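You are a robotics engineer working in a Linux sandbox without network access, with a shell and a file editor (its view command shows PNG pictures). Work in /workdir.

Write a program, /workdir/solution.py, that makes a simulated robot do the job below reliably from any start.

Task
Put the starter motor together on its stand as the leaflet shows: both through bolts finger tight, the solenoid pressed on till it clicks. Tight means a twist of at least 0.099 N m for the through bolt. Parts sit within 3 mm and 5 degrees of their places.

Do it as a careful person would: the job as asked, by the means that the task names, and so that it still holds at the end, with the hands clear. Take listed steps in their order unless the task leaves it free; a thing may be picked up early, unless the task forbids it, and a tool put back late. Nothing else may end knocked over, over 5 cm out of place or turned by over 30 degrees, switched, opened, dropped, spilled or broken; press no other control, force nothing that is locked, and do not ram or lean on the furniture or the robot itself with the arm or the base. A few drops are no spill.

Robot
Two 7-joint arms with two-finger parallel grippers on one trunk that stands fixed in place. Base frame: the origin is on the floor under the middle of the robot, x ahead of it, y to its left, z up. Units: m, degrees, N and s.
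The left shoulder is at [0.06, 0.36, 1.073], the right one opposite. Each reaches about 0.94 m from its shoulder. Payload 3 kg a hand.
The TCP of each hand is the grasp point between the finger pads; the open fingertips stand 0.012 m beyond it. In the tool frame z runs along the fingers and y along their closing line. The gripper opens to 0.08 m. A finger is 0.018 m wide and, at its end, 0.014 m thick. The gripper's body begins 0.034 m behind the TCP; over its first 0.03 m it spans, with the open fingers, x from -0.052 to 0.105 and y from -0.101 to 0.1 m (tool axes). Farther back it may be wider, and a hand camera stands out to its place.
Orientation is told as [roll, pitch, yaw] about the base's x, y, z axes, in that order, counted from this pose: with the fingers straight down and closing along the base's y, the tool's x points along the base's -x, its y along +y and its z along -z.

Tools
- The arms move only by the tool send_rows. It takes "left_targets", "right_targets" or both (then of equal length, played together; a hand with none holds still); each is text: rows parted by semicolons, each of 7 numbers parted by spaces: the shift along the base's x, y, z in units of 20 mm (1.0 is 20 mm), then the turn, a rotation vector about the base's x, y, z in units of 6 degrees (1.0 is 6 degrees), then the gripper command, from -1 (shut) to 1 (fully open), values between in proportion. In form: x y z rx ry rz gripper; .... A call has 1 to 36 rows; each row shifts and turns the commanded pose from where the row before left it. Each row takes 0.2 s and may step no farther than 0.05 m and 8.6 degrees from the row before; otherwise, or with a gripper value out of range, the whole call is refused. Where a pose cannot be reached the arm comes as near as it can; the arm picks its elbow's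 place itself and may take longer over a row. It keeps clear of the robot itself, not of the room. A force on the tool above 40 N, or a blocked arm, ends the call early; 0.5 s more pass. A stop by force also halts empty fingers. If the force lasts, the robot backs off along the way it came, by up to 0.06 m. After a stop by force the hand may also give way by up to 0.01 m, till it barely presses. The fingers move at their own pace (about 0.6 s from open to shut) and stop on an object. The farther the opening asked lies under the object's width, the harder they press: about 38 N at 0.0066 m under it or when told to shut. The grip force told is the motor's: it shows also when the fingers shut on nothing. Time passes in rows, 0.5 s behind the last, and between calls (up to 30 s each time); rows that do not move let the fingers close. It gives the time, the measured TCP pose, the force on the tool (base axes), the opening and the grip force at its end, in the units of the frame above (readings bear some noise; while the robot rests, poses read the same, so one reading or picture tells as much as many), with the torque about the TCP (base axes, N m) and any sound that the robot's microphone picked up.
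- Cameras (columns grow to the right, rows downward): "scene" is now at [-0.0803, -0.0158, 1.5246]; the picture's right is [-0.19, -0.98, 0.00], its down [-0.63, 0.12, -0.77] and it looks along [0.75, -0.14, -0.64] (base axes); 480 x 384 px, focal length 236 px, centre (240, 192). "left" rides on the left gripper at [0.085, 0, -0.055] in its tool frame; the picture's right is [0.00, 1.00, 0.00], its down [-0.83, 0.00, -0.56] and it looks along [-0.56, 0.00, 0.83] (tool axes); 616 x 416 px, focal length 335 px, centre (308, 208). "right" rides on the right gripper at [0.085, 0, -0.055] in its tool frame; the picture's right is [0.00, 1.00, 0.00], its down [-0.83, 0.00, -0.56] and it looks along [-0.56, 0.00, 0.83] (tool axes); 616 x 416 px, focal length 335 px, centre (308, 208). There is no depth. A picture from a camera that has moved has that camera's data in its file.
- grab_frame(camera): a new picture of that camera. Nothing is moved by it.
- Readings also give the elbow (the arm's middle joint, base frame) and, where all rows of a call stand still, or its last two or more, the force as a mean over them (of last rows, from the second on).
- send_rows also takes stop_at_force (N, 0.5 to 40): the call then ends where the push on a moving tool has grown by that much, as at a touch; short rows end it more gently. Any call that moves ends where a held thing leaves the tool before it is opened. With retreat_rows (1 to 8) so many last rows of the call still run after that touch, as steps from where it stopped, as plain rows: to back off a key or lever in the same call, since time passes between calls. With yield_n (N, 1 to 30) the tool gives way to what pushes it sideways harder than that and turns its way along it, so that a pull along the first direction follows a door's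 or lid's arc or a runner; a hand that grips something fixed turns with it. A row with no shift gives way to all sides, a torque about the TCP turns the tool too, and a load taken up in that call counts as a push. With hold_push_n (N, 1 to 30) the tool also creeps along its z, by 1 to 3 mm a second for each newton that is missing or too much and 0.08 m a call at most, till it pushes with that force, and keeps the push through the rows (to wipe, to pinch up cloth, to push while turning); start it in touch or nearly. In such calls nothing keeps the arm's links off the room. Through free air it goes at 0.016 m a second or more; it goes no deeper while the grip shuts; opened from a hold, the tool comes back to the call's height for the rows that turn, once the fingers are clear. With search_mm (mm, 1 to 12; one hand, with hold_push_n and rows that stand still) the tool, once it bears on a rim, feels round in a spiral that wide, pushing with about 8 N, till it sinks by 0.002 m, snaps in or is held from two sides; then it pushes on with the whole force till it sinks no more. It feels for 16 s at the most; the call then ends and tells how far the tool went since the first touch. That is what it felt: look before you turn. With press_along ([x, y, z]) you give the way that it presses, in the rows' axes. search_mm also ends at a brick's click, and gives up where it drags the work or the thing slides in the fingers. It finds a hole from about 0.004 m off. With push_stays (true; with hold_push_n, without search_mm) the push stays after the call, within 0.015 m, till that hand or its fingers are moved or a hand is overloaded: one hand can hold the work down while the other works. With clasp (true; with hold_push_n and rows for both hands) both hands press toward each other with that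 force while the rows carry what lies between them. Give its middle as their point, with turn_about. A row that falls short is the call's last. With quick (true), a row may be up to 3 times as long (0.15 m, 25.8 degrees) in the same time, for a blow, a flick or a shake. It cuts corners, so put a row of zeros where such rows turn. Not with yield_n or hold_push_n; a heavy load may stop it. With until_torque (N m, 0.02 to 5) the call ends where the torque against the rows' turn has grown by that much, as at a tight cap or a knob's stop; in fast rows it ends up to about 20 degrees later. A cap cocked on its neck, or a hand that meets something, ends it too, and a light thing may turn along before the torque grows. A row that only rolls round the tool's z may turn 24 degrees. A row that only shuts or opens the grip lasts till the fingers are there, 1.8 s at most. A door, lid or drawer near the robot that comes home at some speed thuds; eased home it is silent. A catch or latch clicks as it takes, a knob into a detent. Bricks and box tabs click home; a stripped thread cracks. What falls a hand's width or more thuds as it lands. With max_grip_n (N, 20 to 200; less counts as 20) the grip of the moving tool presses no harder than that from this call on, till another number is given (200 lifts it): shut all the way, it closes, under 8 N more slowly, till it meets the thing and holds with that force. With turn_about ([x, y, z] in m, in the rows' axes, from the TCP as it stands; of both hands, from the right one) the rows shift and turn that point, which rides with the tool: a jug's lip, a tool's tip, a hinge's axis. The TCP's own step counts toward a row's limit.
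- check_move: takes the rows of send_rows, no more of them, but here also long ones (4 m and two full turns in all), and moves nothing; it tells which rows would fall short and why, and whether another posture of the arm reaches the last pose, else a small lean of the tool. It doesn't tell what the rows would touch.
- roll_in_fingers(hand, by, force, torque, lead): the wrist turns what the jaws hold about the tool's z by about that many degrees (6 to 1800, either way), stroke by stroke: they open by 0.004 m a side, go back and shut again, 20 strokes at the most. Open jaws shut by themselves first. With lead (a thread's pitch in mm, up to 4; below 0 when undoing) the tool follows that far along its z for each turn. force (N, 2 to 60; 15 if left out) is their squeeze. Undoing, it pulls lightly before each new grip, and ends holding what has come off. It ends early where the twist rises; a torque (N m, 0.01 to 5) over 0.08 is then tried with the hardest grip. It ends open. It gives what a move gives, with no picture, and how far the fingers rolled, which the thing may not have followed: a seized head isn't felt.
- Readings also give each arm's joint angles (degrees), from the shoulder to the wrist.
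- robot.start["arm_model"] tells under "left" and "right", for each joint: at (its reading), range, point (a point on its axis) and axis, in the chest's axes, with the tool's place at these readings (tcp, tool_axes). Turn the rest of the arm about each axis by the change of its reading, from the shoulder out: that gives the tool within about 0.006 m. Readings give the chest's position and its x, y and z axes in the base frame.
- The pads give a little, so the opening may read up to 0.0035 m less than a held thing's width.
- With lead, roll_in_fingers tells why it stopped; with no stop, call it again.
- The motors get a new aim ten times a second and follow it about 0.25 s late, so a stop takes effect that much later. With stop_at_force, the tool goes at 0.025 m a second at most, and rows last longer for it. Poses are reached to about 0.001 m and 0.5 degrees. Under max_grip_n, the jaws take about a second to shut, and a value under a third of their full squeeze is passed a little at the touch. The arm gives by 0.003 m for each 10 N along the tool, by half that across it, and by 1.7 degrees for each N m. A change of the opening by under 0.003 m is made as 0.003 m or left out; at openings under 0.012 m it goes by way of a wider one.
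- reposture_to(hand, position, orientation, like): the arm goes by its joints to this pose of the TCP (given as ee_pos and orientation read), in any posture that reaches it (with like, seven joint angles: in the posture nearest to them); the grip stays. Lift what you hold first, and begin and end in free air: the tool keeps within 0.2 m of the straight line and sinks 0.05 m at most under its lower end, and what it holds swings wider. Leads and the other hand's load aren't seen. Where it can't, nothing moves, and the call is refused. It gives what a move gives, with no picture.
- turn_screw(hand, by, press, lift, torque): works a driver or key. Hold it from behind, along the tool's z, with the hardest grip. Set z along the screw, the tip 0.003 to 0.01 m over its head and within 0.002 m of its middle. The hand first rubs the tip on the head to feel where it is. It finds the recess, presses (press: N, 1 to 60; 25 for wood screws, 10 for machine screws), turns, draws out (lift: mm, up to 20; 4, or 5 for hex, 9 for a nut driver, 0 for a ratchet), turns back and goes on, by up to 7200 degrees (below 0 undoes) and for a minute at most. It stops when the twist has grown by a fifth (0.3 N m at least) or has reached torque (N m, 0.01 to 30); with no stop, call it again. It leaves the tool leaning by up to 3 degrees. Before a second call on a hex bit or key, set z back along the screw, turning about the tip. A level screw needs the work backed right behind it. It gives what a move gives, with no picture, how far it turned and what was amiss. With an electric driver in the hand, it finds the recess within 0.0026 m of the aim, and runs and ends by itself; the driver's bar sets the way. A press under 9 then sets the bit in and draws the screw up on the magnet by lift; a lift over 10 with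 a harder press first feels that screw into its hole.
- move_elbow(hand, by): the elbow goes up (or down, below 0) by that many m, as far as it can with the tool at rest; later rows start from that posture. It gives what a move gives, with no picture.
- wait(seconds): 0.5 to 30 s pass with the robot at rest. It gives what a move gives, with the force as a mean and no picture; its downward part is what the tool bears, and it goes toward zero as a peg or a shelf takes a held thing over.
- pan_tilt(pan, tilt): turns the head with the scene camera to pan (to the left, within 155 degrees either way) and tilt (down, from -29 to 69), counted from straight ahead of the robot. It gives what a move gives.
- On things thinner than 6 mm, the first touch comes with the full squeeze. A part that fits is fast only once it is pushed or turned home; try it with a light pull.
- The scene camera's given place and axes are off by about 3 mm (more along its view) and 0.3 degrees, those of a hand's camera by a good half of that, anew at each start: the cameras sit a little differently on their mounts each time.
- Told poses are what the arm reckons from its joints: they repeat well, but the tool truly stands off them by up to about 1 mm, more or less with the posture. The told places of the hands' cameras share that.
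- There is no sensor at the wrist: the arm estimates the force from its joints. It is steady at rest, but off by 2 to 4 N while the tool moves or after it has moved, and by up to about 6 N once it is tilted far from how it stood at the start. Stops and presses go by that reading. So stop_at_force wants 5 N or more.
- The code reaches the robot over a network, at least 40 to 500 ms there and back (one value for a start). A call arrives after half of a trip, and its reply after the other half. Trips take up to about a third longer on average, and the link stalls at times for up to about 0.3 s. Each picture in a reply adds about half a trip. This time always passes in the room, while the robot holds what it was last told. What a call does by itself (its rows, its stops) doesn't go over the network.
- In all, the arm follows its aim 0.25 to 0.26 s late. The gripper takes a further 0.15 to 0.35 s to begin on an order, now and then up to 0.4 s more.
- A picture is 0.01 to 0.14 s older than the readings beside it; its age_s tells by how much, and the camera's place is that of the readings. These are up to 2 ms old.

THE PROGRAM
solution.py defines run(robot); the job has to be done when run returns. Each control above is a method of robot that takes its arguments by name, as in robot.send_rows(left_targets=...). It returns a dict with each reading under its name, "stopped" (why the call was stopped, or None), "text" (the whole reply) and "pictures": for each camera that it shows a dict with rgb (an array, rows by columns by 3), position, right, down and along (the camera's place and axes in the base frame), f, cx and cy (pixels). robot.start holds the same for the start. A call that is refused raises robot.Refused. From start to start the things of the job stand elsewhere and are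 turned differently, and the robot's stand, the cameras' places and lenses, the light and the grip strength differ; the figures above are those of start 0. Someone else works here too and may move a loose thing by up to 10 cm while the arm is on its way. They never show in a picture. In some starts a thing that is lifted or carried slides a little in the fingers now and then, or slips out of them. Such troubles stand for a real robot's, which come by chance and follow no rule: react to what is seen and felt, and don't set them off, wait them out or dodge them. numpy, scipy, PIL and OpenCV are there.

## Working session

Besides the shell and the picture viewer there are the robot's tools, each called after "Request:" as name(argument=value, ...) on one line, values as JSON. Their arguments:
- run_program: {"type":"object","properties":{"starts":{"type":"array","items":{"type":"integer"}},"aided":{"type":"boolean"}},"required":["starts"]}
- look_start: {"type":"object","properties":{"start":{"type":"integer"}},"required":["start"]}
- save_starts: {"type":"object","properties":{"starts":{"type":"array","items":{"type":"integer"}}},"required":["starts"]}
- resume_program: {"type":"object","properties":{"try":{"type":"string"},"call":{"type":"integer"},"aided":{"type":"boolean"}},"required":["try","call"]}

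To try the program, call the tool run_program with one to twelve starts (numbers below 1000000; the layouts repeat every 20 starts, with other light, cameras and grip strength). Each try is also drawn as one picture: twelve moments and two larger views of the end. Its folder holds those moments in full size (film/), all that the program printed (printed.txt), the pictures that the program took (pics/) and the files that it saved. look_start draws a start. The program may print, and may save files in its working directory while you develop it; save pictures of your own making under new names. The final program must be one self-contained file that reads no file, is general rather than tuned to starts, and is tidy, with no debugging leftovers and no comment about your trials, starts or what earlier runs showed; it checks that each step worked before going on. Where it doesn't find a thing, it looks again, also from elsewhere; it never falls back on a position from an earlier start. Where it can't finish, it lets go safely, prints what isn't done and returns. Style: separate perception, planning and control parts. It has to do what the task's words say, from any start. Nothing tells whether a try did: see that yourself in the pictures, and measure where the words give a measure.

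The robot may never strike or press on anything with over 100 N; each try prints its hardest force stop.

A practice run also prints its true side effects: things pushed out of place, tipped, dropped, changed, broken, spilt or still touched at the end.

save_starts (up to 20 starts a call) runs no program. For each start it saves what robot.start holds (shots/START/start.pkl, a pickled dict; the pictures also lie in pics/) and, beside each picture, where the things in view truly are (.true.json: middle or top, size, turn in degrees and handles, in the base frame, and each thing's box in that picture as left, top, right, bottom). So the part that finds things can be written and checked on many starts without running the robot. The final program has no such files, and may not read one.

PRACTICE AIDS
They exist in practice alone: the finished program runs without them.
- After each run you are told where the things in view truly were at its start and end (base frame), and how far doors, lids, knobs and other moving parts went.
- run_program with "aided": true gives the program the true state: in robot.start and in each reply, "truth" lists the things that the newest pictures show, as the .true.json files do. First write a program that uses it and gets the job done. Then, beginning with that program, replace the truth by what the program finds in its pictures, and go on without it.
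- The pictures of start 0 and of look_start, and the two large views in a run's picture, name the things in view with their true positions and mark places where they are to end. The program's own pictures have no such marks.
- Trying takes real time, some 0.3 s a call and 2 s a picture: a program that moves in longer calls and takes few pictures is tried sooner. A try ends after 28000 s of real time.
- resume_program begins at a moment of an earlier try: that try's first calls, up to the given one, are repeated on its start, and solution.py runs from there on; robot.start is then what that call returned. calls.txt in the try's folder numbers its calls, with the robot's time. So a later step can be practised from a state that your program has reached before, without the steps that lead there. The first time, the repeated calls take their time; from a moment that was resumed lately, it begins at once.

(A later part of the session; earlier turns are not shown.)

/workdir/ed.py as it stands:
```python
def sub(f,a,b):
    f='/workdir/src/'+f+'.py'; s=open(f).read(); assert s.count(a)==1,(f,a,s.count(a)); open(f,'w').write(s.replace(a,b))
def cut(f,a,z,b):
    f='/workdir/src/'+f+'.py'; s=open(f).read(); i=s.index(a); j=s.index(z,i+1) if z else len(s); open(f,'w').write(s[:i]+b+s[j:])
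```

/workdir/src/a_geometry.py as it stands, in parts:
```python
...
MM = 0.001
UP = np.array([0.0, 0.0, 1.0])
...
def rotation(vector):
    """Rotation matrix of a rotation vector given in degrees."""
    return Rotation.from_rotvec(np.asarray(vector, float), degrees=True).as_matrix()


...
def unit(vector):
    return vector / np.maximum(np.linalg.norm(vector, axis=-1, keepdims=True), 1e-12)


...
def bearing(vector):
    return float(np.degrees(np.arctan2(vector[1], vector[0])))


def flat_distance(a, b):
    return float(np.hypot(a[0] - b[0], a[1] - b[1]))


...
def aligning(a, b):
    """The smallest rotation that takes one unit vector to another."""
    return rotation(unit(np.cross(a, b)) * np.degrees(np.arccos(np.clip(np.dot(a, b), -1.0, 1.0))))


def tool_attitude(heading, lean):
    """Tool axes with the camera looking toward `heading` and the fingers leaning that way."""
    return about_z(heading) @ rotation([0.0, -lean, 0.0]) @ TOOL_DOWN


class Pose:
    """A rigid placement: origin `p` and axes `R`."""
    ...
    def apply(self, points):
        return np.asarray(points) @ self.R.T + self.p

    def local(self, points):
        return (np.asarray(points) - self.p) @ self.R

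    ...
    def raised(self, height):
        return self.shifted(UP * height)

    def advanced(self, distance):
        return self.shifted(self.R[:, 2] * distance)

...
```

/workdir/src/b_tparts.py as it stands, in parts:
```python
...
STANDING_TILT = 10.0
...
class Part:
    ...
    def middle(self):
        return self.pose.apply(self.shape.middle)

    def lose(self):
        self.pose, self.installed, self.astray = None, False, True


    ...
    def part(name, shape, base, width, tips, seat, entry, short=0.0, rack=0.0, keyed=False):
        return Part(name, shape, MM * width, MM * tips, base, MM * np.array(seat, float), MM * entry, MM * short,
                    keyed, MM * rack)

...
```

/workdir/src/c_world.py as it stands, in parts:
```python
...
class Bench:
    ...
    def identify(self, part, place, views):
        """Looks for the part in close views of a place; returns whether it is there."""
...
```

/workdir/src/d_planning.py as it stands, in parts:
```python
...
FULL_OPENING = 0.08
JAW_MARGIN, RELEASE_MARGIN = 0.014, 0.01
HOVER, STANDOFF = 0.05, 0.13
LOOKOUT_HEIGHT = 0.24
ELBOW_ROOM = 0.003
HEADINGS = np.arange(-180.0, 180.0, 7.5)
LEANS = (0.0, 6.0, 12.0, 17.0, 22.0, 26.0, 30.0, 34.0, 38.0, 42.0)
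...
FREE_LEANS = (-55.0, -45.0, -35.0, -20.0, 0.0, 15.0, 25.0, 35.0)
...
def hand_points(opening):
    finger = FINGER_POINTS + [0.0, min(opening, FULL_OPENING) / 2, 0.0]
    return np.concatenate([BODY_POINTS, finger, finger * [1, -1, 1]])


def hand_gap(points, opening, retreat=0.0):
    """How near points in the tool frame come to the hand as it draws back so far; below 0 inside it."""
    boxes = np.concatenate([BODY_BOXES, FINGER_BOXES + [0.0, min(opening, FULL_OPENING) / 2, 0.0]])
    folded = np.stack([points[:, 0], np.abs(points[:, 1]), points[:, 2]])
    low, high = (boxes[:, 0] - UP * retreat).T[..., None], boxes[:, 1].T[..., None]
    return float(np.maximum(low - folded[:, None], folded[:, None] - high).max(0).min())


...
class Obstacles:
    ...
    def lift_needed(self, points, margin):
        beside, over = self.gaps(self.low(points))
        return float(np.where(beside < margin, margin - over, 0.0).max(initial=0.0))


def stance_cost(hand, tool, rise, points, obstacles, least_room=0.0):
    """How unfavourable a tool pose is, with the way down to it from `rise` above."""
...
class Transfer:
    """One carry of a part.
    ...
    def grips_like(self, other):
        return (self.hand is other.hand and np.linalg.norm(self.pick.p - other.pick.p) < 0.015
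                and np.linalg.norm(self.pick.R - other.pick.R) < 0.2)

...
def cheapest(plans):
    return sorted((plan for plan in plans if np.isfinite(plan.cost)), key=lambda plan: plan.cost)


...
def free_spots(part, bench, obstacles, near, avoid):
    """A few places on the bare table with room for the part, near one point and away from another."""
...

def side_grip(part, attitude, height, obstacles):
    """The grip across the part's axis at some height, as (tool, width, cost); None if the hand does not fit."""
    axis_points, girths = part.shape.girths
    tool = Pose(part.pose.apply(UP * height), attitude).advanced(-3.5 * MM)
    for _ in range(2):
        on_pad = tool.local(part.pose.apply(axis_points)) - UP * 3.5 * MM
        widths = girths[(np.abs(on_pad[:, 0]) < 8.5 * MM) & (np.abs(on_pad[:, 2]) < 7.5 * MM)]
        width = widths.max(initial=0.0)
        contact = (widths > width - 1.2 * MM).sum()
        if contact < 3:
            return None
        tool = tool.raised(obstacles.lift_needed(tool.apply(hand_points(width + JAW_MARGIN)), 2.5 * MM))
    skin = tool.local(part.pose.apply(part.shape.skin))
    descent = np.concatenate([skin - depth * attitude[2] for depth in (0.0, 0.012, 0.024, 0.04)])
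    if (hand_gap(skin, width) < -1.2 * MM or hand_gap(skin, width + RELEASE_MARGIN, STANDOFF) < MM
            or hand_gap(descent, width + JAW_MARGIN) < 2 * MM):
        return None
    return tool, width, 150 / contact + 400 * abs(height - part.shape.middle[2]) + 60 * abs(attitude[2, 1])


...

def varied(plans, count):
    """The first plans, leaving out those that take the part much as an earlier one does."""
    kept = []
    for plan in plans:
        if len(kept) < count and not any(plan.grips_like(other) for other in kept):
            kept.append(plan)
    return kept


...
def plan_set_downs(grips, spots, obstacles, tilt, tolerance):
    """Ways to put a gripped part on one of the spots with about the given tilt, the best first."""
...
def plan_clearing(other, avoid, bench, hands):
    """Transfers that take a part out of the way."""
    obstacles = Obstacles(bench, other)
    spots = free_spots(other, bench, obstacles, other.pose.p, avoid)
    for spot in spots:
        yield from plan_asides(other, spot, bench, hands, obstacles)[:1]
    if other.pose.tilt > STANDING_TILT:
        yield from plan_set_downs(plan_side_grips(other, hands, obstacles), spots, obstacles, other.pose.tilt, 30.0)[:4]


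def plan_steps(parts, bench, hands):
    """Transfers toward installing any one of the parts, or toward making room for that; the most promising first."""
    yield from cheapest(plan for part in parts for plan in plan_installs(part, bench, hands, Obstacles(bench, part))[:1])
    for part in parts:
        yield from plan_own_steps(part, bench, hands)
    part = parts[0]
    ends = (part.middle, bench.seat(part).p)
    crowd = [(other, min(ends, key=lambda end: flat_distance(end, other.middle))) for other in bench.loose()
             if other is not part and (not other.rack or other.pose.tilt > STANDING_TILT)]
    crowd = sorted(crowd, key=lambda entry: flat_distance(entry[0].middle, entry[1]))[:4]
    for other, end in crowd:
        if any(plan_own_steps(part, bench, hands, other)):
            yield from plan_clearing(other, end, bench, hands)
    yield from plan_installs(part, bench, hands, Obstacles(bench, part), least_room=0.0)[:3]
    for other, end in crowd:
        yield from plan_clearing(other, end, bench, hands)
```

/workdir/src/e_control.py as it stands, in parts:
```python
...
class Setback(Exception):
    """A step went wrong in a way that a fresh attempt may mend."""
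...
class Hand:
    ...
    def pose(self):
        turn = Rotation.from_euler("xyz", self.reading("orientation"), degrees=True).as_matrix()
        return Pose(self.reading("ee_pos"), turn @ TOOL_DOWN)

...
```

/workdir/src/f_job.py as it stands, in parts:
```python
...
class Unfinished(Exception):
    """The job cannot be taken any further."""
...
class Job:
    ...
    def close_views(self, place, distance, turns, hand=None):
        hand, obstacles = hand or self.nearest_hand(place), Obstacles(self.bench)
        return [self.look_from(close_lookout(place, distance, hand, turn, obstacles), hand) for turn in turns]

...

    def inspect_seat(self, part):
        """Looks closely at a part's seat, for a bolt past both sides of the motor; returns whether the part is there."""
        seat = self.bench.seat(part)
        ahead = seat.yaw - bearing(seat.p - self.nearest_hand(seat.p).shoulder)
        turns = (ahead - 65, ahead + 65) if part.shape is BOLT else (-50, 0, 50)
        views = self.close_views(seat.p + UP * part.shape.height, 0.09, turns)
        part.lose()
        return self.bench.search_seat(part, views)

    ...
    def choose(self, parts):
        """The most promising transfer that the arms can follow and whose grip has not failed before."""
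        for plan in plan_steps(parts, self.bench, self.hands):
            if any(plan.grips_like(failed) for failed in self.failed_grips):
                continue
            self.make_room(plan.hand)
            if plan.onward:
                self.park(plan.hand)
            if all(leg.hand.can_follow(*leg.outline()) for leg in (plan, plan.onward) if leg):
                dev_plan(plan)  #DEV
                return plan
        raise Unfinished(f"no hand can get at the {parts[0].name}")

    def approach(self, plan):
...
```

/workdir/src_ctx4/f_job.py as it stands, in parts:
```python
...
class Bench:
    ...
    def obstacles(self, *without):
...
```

```bash
cd /workdir; python3 - <<'EOF'
from ed import *
cut('d_planning','def side_grip(','def varied(','''def hand_fits(part, tool, width):
    """Whether the open hand can come down round the part, close across `width` and draw back again."""
    skin = tool.local(part.pose.apply(part.shape.skin))
    descent = np.concatenate([skin - depth * tool.R[2] for depth in (0.0, 0.012, 0.024, 0.04)])
    return (hand_gap(skin, width) > -1.2 * MM and hand_gap(skin, width + RELEASE_MARGIN, STANDOFF) > MM
            and hand_gap(descent, width + JAW_MARGIN) > 2 * MM)


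def side_grip(part, attitude, height, obstacles):
    """The grip across the part's axis at some height, as (tool, width, cost); None if the hand does not fit."""
    axis_points, girths = part.shape.girths
    tool = Pose(part.pose.apply(UP * height), attitude).advanced(-3.5 * MM)
    for _ in range(2):
        on_pad = tool.local(part.pose.apply(axis_points)) - UP * 3.5 * MM
        widths = girths[(np.abs(on_pad[:, 0]) < 8.5 * MM) & (np.abs(on_pad[:, 2]) < 7.5 * MM)]
        width = widths.max(initial=0.0)
        contact = (widths > width - 1.2 * MM).sum()
        if contact < 3:
            return None
        tool = tool.raised(obstacles.lift_needed(tool.apply(hand_points(width + JAW_MARGIN)), 2.5 * MM))
    cost = 150 / contact + 400 * abs(height - part.shape.middle[2]) + 60 * abs(attitude[2, 1])
    return (tool, width, cost) if hand_fits(part, tool, width) else None


def end_grip(part, attitude, obstacles):
    """The grip on the two ends of a part that lies on its side, in the same form."""
    skin = (part.pose.apply(part.shape.skin) - part.middle) @ attitude
    near_axis = skin[np.hypot(skin[:, 0], skin[:, 2]) < 0.014, 1]
    if not len(near_axis) or np.ptp(near_axis) > FULL_OPENING - JAW_MARGIN:
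        return None
    width = np.ptp(near_axis)
    tool = Pose(part.middle + attitude[:, 1] * (near_axis.max() - width / 2), attitude).advanced(-3.5 * MM)
    lift = obstacles.lift_needed(tool.apply(hand_points(width + JAW_MARGIN)), 2.5 * MM)
    return (tool.raised(lift), width, 60.0) if lift < 8 * MM and hand_fits(part, tool.raised(lift), width) else None


def plan_side_grips(part, hands, obstacles):
    """Ways to close the jaws on the part as it lies, the best first."""
    axis = part.pose.R[:, 2]
    level = unit(np.cross(axis, UP + [1e-3, 0.0, 0.0]))
    closings = [rotation(axis * turn) @ level for turn in HEADINGS[::4]]
    heights = np.linspace(-5 * MM, part.shape.height + 5 * MM, 12)
    grips = []
    for closing, lean in product((option for option in closings if abs(option[2]) < 0.52), FREE_LEANS):
        attitude = tool_attitude(bearing(closing) - 90.0, lean)
        grips += [(lean, side_grip(part, aligning(attitude[:, 1], closing) @ attitude, height, obstacles)) for height in heights]
    if abs(axis[2]) < 0.35:
        grips += [(lean, end_grip(part, tool_attitude(bearing(axis) + side, lean), obstacles))
                  for side, lean in product((-90.0, 90.0), FREE_LEANS)]
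    plans = []
    for hand, (lean, (tool, width, cost)) in product(hands, (entry for entry in grips if entry[1])):
        cost += stance_cost(hand, tool, HOVER, hand_points(width + JAW_MARGIN), obstacles, 2 * MM) + 0.2 * abs(lean)
        plans.append(Transfer(part, hand, tool, UP, width, cost))
    return cheapest(plans)


''')
sub('d_planning','''    spots = free_spots(other, bench, obstacles, other.pose.p, avoid)
    for spot in spots:
''','''    spots = [spot for spot in free_spots(other, bench, obstacles, other.pose.p, avoid)
             if flat_distance(spot, avoid) > flat_distance(other.middle, avoid) + 0.03]
    for spot in spots:
''')
sub('d_planning','''    if other.pose.tilt > STANDING_TILT:
        yield from plan_set_downs(plan_side''','''    if spots and other.pose.tilt > STANDING_TILT:
        yield from plan_set_downs(plan_side''')
sub('d_planning','''    crowd = sorted(crowd, key=lambda entry: flat_distance(entry[0].middle, entry[1]))[:4]
''','''    crowd = sorted((entry for entry in crowd if flat_distance(entry[0].middle, entry[1]) < HAND_SPAN),
                   key=lambda entry: flat_distance(entry[0].middle, entry[1]))[:4]
''')
sub('d_planning','''ELBOW_ROOM = 0.003
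''','''ELBOW_ROOM, HAND_SPAN = 0.003, 0.16
''')
sub('f_job','''        for plan in plan_steps(parts, self.bench, self.hands):
            if any(plan.grips_like(failed) for failed in self.failed_grips):
                continue
''','''        for plan in plan_steps(parts, self.bench, self.hands):
            if any(plan.grips_like(failed) for failed in self.failed_grips):
                continue
            if plan.part not in parts:
                self.confirm(parts[0])
''')
sub('f_job','''        raise Unfinished(f"no hand can get at the {parts[0].name}")
''','''        self.confirm(parts[0])
        raise Unfinished(f"no hand can get at the {parts[0].name}")
''')
sub('f_job','''    def inspect_seat(self, part):''','''    def confirm(self, part):
        """Makes sure from close by that a part is where a look from afar has put it."""
        if not part.astray and not part.installed:
            place = part.middle
            views = self.close_views(place, 0.13, (-60, 0, 60))
            part.lose()
            self.bench.identify(part, place, views)
            raise Setback("it is hard to get at and has been looked at again")

    def inspect_seat(self, part):''')
EOF
cat t12.py; (OMP_NUM_THREADS=1 python3 t12.py 37.0 38.1 35.9 > v/e.txt 2>&1 & OMP_NUM_THREADS=1 python3 t12.py 37.8 36.2 > v/o.txt 2>&1; wait; cat v/e.txt v/o.txt | cut -c1-330)
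```

```text
exec(open('t2.py').read().rsplit("if __name__",1)[0])
near=pickle.load(open('v/near_even.pkl','rb')); near.update(pickle.load(open('v/near_odd.pkl','rb')))
tags=sys.argv[1:]
if tags[0] in('even','odd'): tags=sorted(near)[tags[0]=='odd'::2]
for tag in tags:
    r,i=tag.split('.'); c=pickle.load(open(f'runs/020_start{r}/cases.pkl','rb'))[int(i)]
    b=bench_for(int(r)%20); part=[p for p in b.parts if p.name==c['name']][-1]
    for p in b.parts[:b.parts.index(part)]: p.pose=b.seat(p); p.installed=True
    part.pose=Pose(*near[tag])
    if part.shape in REVERSIBLE and part.pose.tilt>90: part.pose=flipped(part.shape,part.pose)
    for p in b.loose():
        if p is not part and not p.rack and flat_distance(p.middle,part.middle)<p.shape.radius+min(part.shape.radius,part.shape.height/2): p.pose=upright([.6,.4,.74])
    out=['%s %s %s t%d'%(tag,part.name[:12],(part.middle*100).round(),part.pose.tilt)]; t0=time.time()
    for _ in range(5):
        pl=next(plan_steps([part],b,hands),None)
        if not pl: out.append('NONE'); break
        p=pl.part; out.append(tell(pl)); held=pl.held
        if pl.onward:
            held=pl.onward.pick.inverse()@pl.place@held; out[-1]+='>>RELAY(%d,%d)'%tuple(Pose(R=t.R@TOOL_DOWN).tilt for t in (pl.place,pl.onward.pick)); pl=pl.onward
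        if not pl.aside: break
        new=pl.place@held; t=min(new.tilt,180-new.tilt) if p.shape in REVERSIBLE else new.tilt
        out[-1]+='>t%d@%s'%(t,(new.p[:2]*100).round()); p.pose=upright([*new.p[:2],.74],new.yaw) if t<31 and not p.rack else new
    else: out.append('LOOP')
    print('%.0fs'%(time.time()-t0),' '.join(out),flush=True)
11s 37.0 pinion drive [78.  1. 76.] t90 pla:l0/17>t0@[ 61. -17.] pla:l0/9>t0@[61. -0.] NONE
7s 38.1 planet gear [74. -1. 75.] t89 bru:l6/63>t0@[62. 15.] fie:r0/9>t0@[ 76. -50.] NONE
12s 35.9 planet gear [ 68. -19.  75.] t89 sol:r0/6>t0@[ 73. -44.] fie:r0/5>t0@[ 64. -52.] bru:l6/37>t0@[67.  8.] NONE
7s 37.8 planet gear [65. -4. 75.] t87 pla:l25/117>t87@[67. 15.] pla:l15/164>t27@[61. 15.] pla:r17/86
1s 36.2 solenoid [ 79. -13.  85.] t62 NONE
```

```bash
cd /workdir; ls; wc -l src/*.py; cat build.sh
```

```text
body.py
both.sh
brief.sh
build.sh
cases.py
data.py
dev.py
dropdata.py
ed.py
fingcal.py
fitparts.py
handview.py
lib0.py
mont.py
pics
prof.py
resume.py
rimfit.py
runs
s13.py
shots
show.py
solution.py
src
src_ctx3
src_ctx4
start0
summ.sh
t1.py
t10.py
t11.py
t12.py
t13.py
t14.py
t2.py
t2b.py
t3.py
t4.py
t5.py
t6.py
t7.py
t8.py
t9.py
v
   111 src/a_geometry.py
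   143 src/b_shapes.py
   141 src/b_tparts.py
   587 src/c_perception.py
   169 src/c_world.py
   492 src/d_planning.py
   156 src/e_control.py
   484 src/f_job.py
    89 src/z_dev.py
  2372 total
#!/bin/bash
cd /workdir
if [ "$1" = final ]; then cat src/[a-y]_*.py | grep -v '#DEV' | sed 's/#FINAL //' > solution.py; else cat src/[a-z]_*.py > solution.py; fi
python3 -c "import ast;ast.parse(open('solution.py').read())"
```

```bash
cd /workdir; cat src/f_job.py
```

```text
# =============================================================================
# The job
# =============================================================================

TOUCH = 8.0
PRESS = 30.0
BOLT_TORQUE = 0.15
IDLE_TURNING = 3400.0
YAW_TOLERANCE = 3.0


class Unfinished(Exception):
    """The job cannot be taken any further."""


@dataclass
class Load:
    """A part in a hand: the transfer that it is on, its pose in the tool frame, and where it rested before."""
    plan: Transfer
    held: Pose
    origin: Pose = None

    def tool_for(self, pose):
        return pose @ self.held.inverse()


class Job:
    def __init__(self, robot):
        self.link = Link(robot)
        self.hands = [Hand(self.link, side) for side in ("left", "right")]
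        self.bench = Bench()
        self.load = None
        self.unfound = set()
        self.failed_grips = []
        self.straightened = []
        self.bolts_tight = False

    # ---- Moving about -------------------------------------------------------

    def travel(self, hand, goal):
        """Takes a hand, with what it carries, to the goal clear of everything known."""
        points = hand_points(max(hand.opening, hand.jaws))
        part = self.load.plan.part if self.load and self.load.plan.hand is hand else None
        if part:
            points = np.concatenate([points, self.load.held.apply(part.shape.skin)])
        route = plan_route(hand.aim, goal, hand.shoulder, points, Obstacles(self.bench, part), bool(part))
        route = dev_drop(self, hand, part, route)  #DEV
        if hand.glide(*route, step=0.025 if part else 0.04):
            raise Setback("the hand was stopped on its way")

    def reach(self, hand, goal):
        """Travels to a goal that has to be met."""
        for _ in range(2):
            self.travel(hand, goal)
            if hand.stands_at(goal, 4 * MM):
                return
        raise Setback("the arm does not reach")

    def lift_clear(self, hand, height):
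        """Takes an empty hand straight up toward a height and opens it on its next move."""
        if hand.aim.p[2] < height - 0.03:
            hand.glide(hand.aim.raised(min(height - hand.aim.p[2], 0.12)), settle=0)
        hand.jaws = FULL_OPENING

    def park(self, hand):
        rest = Pose([0.5, 0.45 * np.sign(hand.shoulder[1]), 1.05], TOOL_DOWN)
        if np.linalg.norm(hand.aim.p - rest.p) > 0.02:
            self.lift_clear(hand, rest.p[2])
            self.travel(hand, rest)

    def make_room(self, hand):
        self.park(self.hands[hand is self.hands[0]])

    def nearest_hand(self, place):
        return min(self.hands, key=lambda hand: flat_distance(hand.shoulder, place))

    # ---- Looking ------------------------------------------------------------

    def look_from(self, tool, hand=None):
        hand = hand or min(self.hands, key=lambda option: stretch(option.shoulder, tool))
        self.make_room(hand)
        self.lift_clear(hand, tool.p[2])
        self.travel(hand, tool)
        return hand.look()

    def close_views(self, place, distance, turns, hand=None):
        hand, obstacles = hand or self.nearest_hand(place), Obstacles(self.bench)
        return [self.look_from(close_lookout(place, distance, hand, turn, obstacles), hand) for turn in turns]

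    def find_stand(self):
        space = grid(([1, 0, 0], 0.22, 0.012), ([0, 1, 0], 0.45, 0.012), (UP, 0.1, 0.02)) + [0.7, -0.1, 0.82]
        views = []
        for wide in (False, True):
            views += [self.look_from(tool) for tool in stand_lookouts(wide)]
            fit = find_housing(space, views)
            dev_found(self.bench.housing, fit)  #DEV
            if fit:
                self.bench.housing.pose = fit.pose
                return
        raise Unfinished("the nose housing was not found")

    def inspect(self, part, place):
        """Looks closely at a place from three sides; returns whether the part lies there."""
        return self.bench.identify(part, place, self.close_views(place, 0.13, (-60, 0, 60)))

    def confirm(self, part):
        """Makes sure from close by that a part is where a look from afar has put it."""
        if not part.astray and not part.installed:
            place = part.middle
            views = self.close_views(place, 0.13, (-60, 0, 60))
            part.lose()
            self.bench.identify(part, place, views)
            raise Setback("it is hard to get at and has been looked at again")

    def inspect_seat(self, part):
        """Looks closely at a part's seat, for a bolt past both sides of the motor; returns whether the part is there."""
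        seat = self.bench.seat(part)
        ahead = seat.yaw - bearing(seat.p - self.nearest_hand(seat.p).shoulder)
        turns = (ahead - 65, ahead + 65) if part.shape is BOLT else (-50, 0, 50)
        views = self.close_views(seat.p + UP * part.shape.height, 0.09, turns)
        part.lose()
        return self.bench.search_seat(part, views)

    def survey(self, wanted):
        """Looks over the bench for the wanted parts, if they are missing, and for any that have newly gone."""
        bench = self.bench
        if not set(bench.missing()) - (self.unfound - set(wanted)):
            return
        for wide in (False, True):
            if bench.missing():
                views = [self.look_from(tool) for tool in bench_lookouts(bench, wide)]
                bench.audit(views)
                bench.search(views)
            for part in bench.missing():
                if part.astray or wide:
                    any(self.inspect(part, place) for place in bench.likely_places(part, views))
        for part in wanted:
            if part.astray and not part.pose:
                self.inspect_seat(part)
        hopeless, self.unfound = self.unfound & set(wanted), set(bench.missing())
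        if hopeless & self.unfound:
            raise Unfinished(f"a {wanted[0].name} is nowhere to be found")

    def measure_yaw(self, part, hand):
        """Measures from above how a standing part is turned; returns whether it was seen."""
        views = self.close_views(part.pose.apply(UP * part.shape.height), 0.06, (-40, 40), hand)
        return self.bench.remeasure(part, views, 5 * MM, (3.0, 3.0, 0.5, 0.0, 0.0, 5.0), any_yaw=True)

    # ---- Taking and putting -------------------------------------------------

    def choose(self, parts):
        """The most promising transfer that the arms can follow and whose grip has not failed before."""
        for plan in plan_steps(parts, self.bench, self.hands):
            if any(plan.grips_like(failed) for failed in self.failed_grips):
                continue
            if plan.part not in parts:
                self.confirm(parts[0])
            self.make_room(plan.hand)
            if plan.onward:
                self.park(plan.hand)
            if all(leg.hand.can_follow(*leg.outline()) for leg in (plan, plan.onward) if leg):
                dev_plan(plan)  #DEV
                return plan
        self.confirm(parts[0])
        raise Unfinished(f"no hand can get at the {parts[0].name}")

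    def approach(self, plan):
        """Brings the hand over the part and makes sure that nothing there has been moved; gives the plan fitted to it."""
        part, hand, bench, before = plan.part, plan.hand, self.bench, plan.part.pose
        overview = lookout(bench, 0.63, (part.middle[1] + bench.housing.pose.p[1]) / 2)
        if bench.audit([self.look_from(overview, hand if stretch(hand.shoulder, overview) < ARM_REACH else None)]):
            raise Setback("something has been moved")
        standing = part.pose.tilt < STANDING_TILT
        if part.keyed and standing and not part.installed:
            self.measure_yaw(part, hand)
        hover = plan.pick.shifted(plan.back * HOVER)
        self.make_room(hand)
        self.lift_clear(hand, hover.p[2])
        self.reach(hand, hover)
        views = [hand.look()]
        tilt = 1.0 if part.rack and standing else 0.0
        if not bench.remeasure(part, views, 8 * MM, (3.0, 3.0, 0.4, tilt, tilt, 0.0 if standing else 3.0)):
            part.lose()
        if bench.audit(views) or not part.pose:
            raise Setback("something has been moved")
        return plan.following(before, part.pose)

    def close_on(self, plan):
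        """Brings the open fingers round the part and closes them; gives the part's pose in the tool frame."""
        part, hand, start = plan.part, plan.hand, plan.hand.aim
        hand.set_jaws(plan.width + JAW_MARGIN)
        if not hand.feel(plan.pick.shifted(plan.back * 0.03), TOUCH):
            hand.feel(plan.pick, TOUCH)
        arrived = hand.stands_at(plan.pick, 2.5 * MM)
        if arrived:
            hand.set_jaws(0.0)
        dev_note("grip", dev_mm(hand.pose.p - plan.pick.p), dev_mm(plan.width), hand.opening, hand.reading("gripper_force"), hand.force)  #DEV
        if not arrived or abs(hand.opening - plan.width) > 3.5 * MM:
            self.failed_grips.append(plan)
            hand.set_jaws(max(plan.width, hand.opening * arrived) + JAW_MARGIN)
            hand.feel(start, 2 * TOUCH)
            raise Setback("the jaws did not close on it" if arrived else "the fingers met something on their way in")
        held = hand.pose.inverse() @ part.pose
        if part.shape is BOLT:
            held = held @ upright((0, 0, 0), wrap(bearing(held.R[1]) - 90.0, BOLT.period))
        return held

    def pick(self, plan):
        part, hand = plan.part, plan.hand
        try:
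            self.load = Load(plan, self.close_on(plan), part.pose)
        except Setback:
            part.lose()
            raise
        if hand.feel(hand.aim.shifted(plan.back * (part.rack + 0.006)), 2 * TOUCH):
            raise Setback("it does not come free")

    def check_load(self):
        if self.load.plan.hand.opening < self.load.plan.width / 2:
            raise Dropped("the fingers are empty")

    def hand_over(self, plan):
        """Passes the held part to the other hand; gives that hand's transfer."""
        part, giver, taker = plan.part, plan.hand, plan.onward.hand
        self.reach(giver, plan.place)
        part.pose = expected = plan.place @ self.load.held
        self.reach(taker, plan.onward.pick.shifted(plan.onward.back * STANDOFF))
        self.check_load()
        views = [giver.look(), taker.look()]
        fit = measure_loose(part.shape, expected, views)
        dev_fit("meeting", part, fit, views[0], expected); dev_fit("meeting", part, fit, views[1], expected)  #DEV
        if fit.support < 0.3:
            raise Setback("it sits askew in the fingers")
        part.pose, self.load.held = fit.pose, giver.pose.inverse() @ fit.pose
        onward = plan.onward.following(expected, part.pose)
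        self.load = Load(onward, self.close_on(onward))
        giver.set_jaws(giver.opening + RELEASE_MARGIN)
        giver.feel(giver.aim.advanced(-STANDOFF), 2 * TOUCH)
        self.park(giver)
        return onward

    def let_go(self, back):
        """Opens the fingers and draws the hand back in the direction given."""
        hand, self.load = self.load.plan.hand, None
        hand.set_jaws(hand.opening + RELEASE_MARGIN)
        hand.glide(hand.aim.shifted(back * HOVER), step=0.02)

    def put_down(self, tool, back=UP):
        """Lowers the held part till it rests, at about this tool pose; gives the place of its middle."""
        part, hand, held = self.load.plan.part, self.load.plan.hand, self.load.held
        self.reach(hand, tool.shifted(back * (part.rack + 0.015)))
        self.check_load()
        hand.feel(tool.shifted(back * -0.008), TOUCH)
        dev_note("put down", dev_mm(hand.pose.p - tool.p), hand.force)  #DEV
        middle = (hand.pose @ held).apply(part.shape.middle)
        part.lose()
        self.let_go(-hand.aim.R[:, 2])
        return middle

    def put_back(self):
        """Returns the held part to where it was taken from, or lays it on the table if it came from the other hand."""
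        load, bench = self.load, self.bench
        part, hand = load.plan.part, load.plan.hand
        self.make_room(hand)
        if load.origin:
            self.put_down(load.tool_for(load.origin), load.plan.back)
            return
        part.pose, obstacles = hand.pose @ load.held, Obstacles(bench, part)
        spots = free_spots(part, bench, obstacles, hand.pose.p, bench.housing.pose.p)
        for plan in plan_set_downs([replace(load.plan, pick=hand.pose)], spots, obstacles, 90.0 * bool(part.rack), 90.0):
            self.put_down(plan.place)

    def recover(self, setback):
        """Gets both hands empty and free after a setback."""
        if self.load and not isinstance(setback, Dropped):
            with suppress(Setback):
                self.put_back()
        if self.load:
            part, hand = self.load.plan.part, self.load.plan.hand
            with suppress(Setback):
                self.check_load()
                hand.feel(hand.aim.raised(self.bench.table - hand.aim.p[2]), TOUCH)
            part.lose()
            self.let_go(UP)

    # ---- Seating ------------------------------------------------------------

    def sight_load(self):
        """Measures how the part sits in the fingers; returns the view."""
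        load, part = self.load, self.load.plan.part
        self.check_load()
        view = load.plan.hand.look()
        fit = measure_held(part, load.held, view)
        dev_fit("held", part, fit, view, view.tool @ load.held)  #DEV
        if fit.support < 0.38:
            raise Setback("it sits askew in the fingers")
        part.pose, load.held = fit.pose, view.tool.inverse() @ fit.pose
        return view

    def aim_at_seat(self, plan):
        """The pose in which the held part is to end, from the part and its base as they are seen now."""
        part, bench = plan.part, self.bench
        bench.remeasure(part.base, [self.sight_load()], 4 * MM, (2.0, 2.0, 0.7, 0.2, 0.2, 1.0))
        seat = bench.seat(part)
        seat = upright(seat.p, part.pose.yaw + (wrap(seat.yaw - part.pose.yaw, part.shape.period) if part.keyed else 0.0))
        tool = self.load.tool_for(seat.raised(part.short))
        if Obstacles(bench, part).clearances(tool.apply(hand_points(part.width))).min() < -1.5 * MM:
            raise Setback("it has slid too far in the fingers")
        return seat

    def lower(self, plan):
        """Brings the held part down to where it is let go; returns the pose of its seat."""
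        load, hand, part = self.load, plan.hand, plan.part
        self.reach(hand, plan.place.raised(rise_over_seat(part)))
        for _ in range(3):
            seat = self.aim_at_seat(plan)
            mouth = Pose(part.base.pose.apply(part.seat), seat.R).raised(part.entry + 0.004)
            for _ in range(3):
                hand.glide(load.tool_for(mouth), step=0.015)
                self.sight_load()
                if np.linalg.norm(part.pose.p - mouth.p) < 0.8 * MM:
                    break
            goal = load.tool_for(seat.raised(part.short))
            touched = hand.feel(goal.raised(0.0 if part.short else -0.006), TOUCH)
            dev_note("down", touched, dev_mm(hand.pose.p - goal.p), hand.force, hand.opening)  #DEV
            dev_truth(self, part)  #DEV
            if touched != bool(part.short) and abs(hand.pose.p[2] - goal.p[2]) < 2.0 * MM:
                return seat
            hand.look()  #DEV
            hand.feel(goal.raised(rise_over_seat(part)), 2 * TOUCH)
        raise Setback("it does not go into its seat")

    def check_installed(self, part, seat, hand):
        """Makes sure that a part that has been let go lies in its seat and is turned as in the leaflet."""
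        part.pose = seat
        if part.shape is BOLT or not self.bench.check_seat(part, seat, [hand.look()]):
            self.inspect_seat(part)
        dev_truth(self, part)  #DEV
        if not part.installed:
            raise Setback("it is not in its seat")
        can_be_turned = part.keyed and not part.short and not self.link.heard("snap") and self.straightened.count(part) < 2
        if can_be_turned and self.measure_yaw(part, hand):
            if abs(wrap(part.pose.yaw - self.bench.housing.pose.yaw, part.shape.period)) > YAW_TOLERANCE:
                self.straightened.append(part)
                part.installed = False
                raise Setback("it is not turned as in the leaflet")

    def carry_out(self, plan):
        plan = self.approach(plan)
        self.pick(plan)
        if plan.onward:
            plan = self.hand_over(plan)
        if plan.aside:
            self.inspect(plan.part, self.put_down(plan.place))
        else:
            seat = plan.part.pose = self.lower(plan)
            self.let_go(UP)
            self.check_installed(plan.part, seat, plan.hand)

    @contextmanager
    def attempt(self, part):
        """Work on a part that may fail and be taken up again."""
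        dev_note("=====", part.name, self.link.readings["time_s"])  #DEV
        try:
            yield
        except Setback as setback:
            print(f"{part.name}: {setback}; trying again.")
            dev_setback(self, part)  #DEV
            self.recover(setback)

    def install(self, parts):
        """Puts in parts of one kind, in any order."""
        for _ in range(10 + 3 * len(parts)):
            with self.attempt(parts[0]):
                self.survey(parts)
                at_hand = [part for part in parts if part.pose and not part.installed]
                if at_hand:
                    self.carry_out(self.choose(at_hand))
            if all(part.installed for part in parts):
                return
        raise Unfinished(f"the {parts[0].name} could not be put in")

    def press_on(self, part):
        """Presses a part that sits on its seat down till it clicks."""
        for _ in range(4):
            if not part.installed:
                self.install([part])
            if self.link.heard("snap"):
                return
            with self.attempt(part):
                plan = self.approach(self.choose([part]))
                self.close_on(plan)
                for _ in range(2):
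                    if not self.link.heard("snap"):
                        plan.hand.press_down(PRESS)
                plan.hand.set_jaws(plan.width + RELEASE_MARGIN)
                plan.hand.glide(plan.hand.aim.raised(HOVER), step=0.02)
                dev_truth(self, part)  #DEV
        if not self.link.heard("snap"):
            raise Unfinished(f"the {part.name} does not click")

    # ---- The through bolts --------------------------------------------------

    def turn_bolt(self, bolt):
        """Turns a bolt some way in, a little only once its head nears the ear; gives (stood tight, angle turned)."""
        hand, bench = self.nearest_hand(bolt.pose.p), self.bench
        heading = bearing(bolt.pose.p - hand.shoulder)
        self.make_room(hand)
        hand.jaws = 0.05
        self.reach(hand, top_grip(bolt, bolt.pose, heading, 0.0).raised(0.04))
        views = [hand.look()]
        bench.remeasure(bolt.base, views, 4 * MM, (2.0, 2.0, 0.7, 0.2, 0.2, 2.0))
        height = bench.find_head(bolt, views)
        if height is None:
            raise Setback("its head is not seen")
        grip = top_grip(bolt, bolt.pose, heading, 0.0)
        hand.set_jaws(bolt.width + JAW_MARGIN)
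        hand.feel(grip, TOUCH)
        result = False, 0.0
        if hand.stands_at(grip, 2.5 * MM):
            result = hand.roll(np.clip((height + THREAD_TRAVEL - 0.6 * MM) / THREAD_PITCH * 360, 180, 900), BOLT_TORQUE)
        hand.glide(hand.aim.raised(0.04))
        dev_truth(self, bolt, bolt.base)  #DEV
        return result

    def tighten(self, bolts):
        """Screws the bolts down by turns, so that the end cover stays level, till both stand tight."""
        tight_in_a_row, turned = 0, dict.fromkeys(bolts, 0.0)
        for bolt in bolts * 24:
            tight, angle = False, 0.0
            if turned[bolt] > IDLE_TURNING:
                print(f"{bolt.name}: its thread has not caught; putting it in again.")
                bolt.installed, turned[bolt] = False, 0.0
                self.install([bolt])
            with self.attempt(bolt):
                tight, angle = self.turn_bolt(bolt)
            turned[bolt] = 0.0 if tight else turned[bolt] + abs(angle)
            tight_in_a_row = 0 if not tight else tight_in_a_row + 1 if abs(angle) < 45 else 1
            if tight_in_a_row == len(bolts):
                self.bolts_tight = True
                return
        raise Unfinished("the through bolts do not get tight")

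    # ---- The whole job ------------------------------------------------------

    def assemble(self):
        if not DEV_RESUME: self.find_stand()  #DEV
        #FINAL self.find_stand()
        for shape, parts in groupby(self.bench.parts, key=lambda part: part.shape):
            parts = list(parts)
            if all(part.installed for part in parts) and shape not in (BOLT, SOLENOID): continue  #DEV
            dev_snap(self)  #DEV
            self.install(parts)
            if shape is BOLT:
                dev_snap(self)  #DEV
                if DEV_SKIP: self.bolts_tight = True; continue  #DEV
                self.tighten(parts)
            if shape is SOLENOID:
                self.press_on(parts[0])

    def left_undone(self):
        undone = [f"{part.name} not in place" for part in self.bench.parts if not part.installed]
        undone += ["through bolts not tight"] * (not self.bolts_tight)
        return undone + ["solenoid not clicked home"] * (not self.link.heard("snap"))

    def clear_hands(self):
        with suppress(Setback):
            self.recover(None)
        for hand in self.hands:
            with suppress(Setback):
                self.park(hand)


def run(robot):
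    job = Job(robot)
    try:
        job.assemble()
    except (Unfinished, Setback, robot.Refused) as trouble:
        print(f"Stopped: {trouble}.")
    job.clear_hands()
    undone = job.left_undone()
    print(f"Not done: {', '.join(undone)}." if undone else "The starter motor is assembled.")
```

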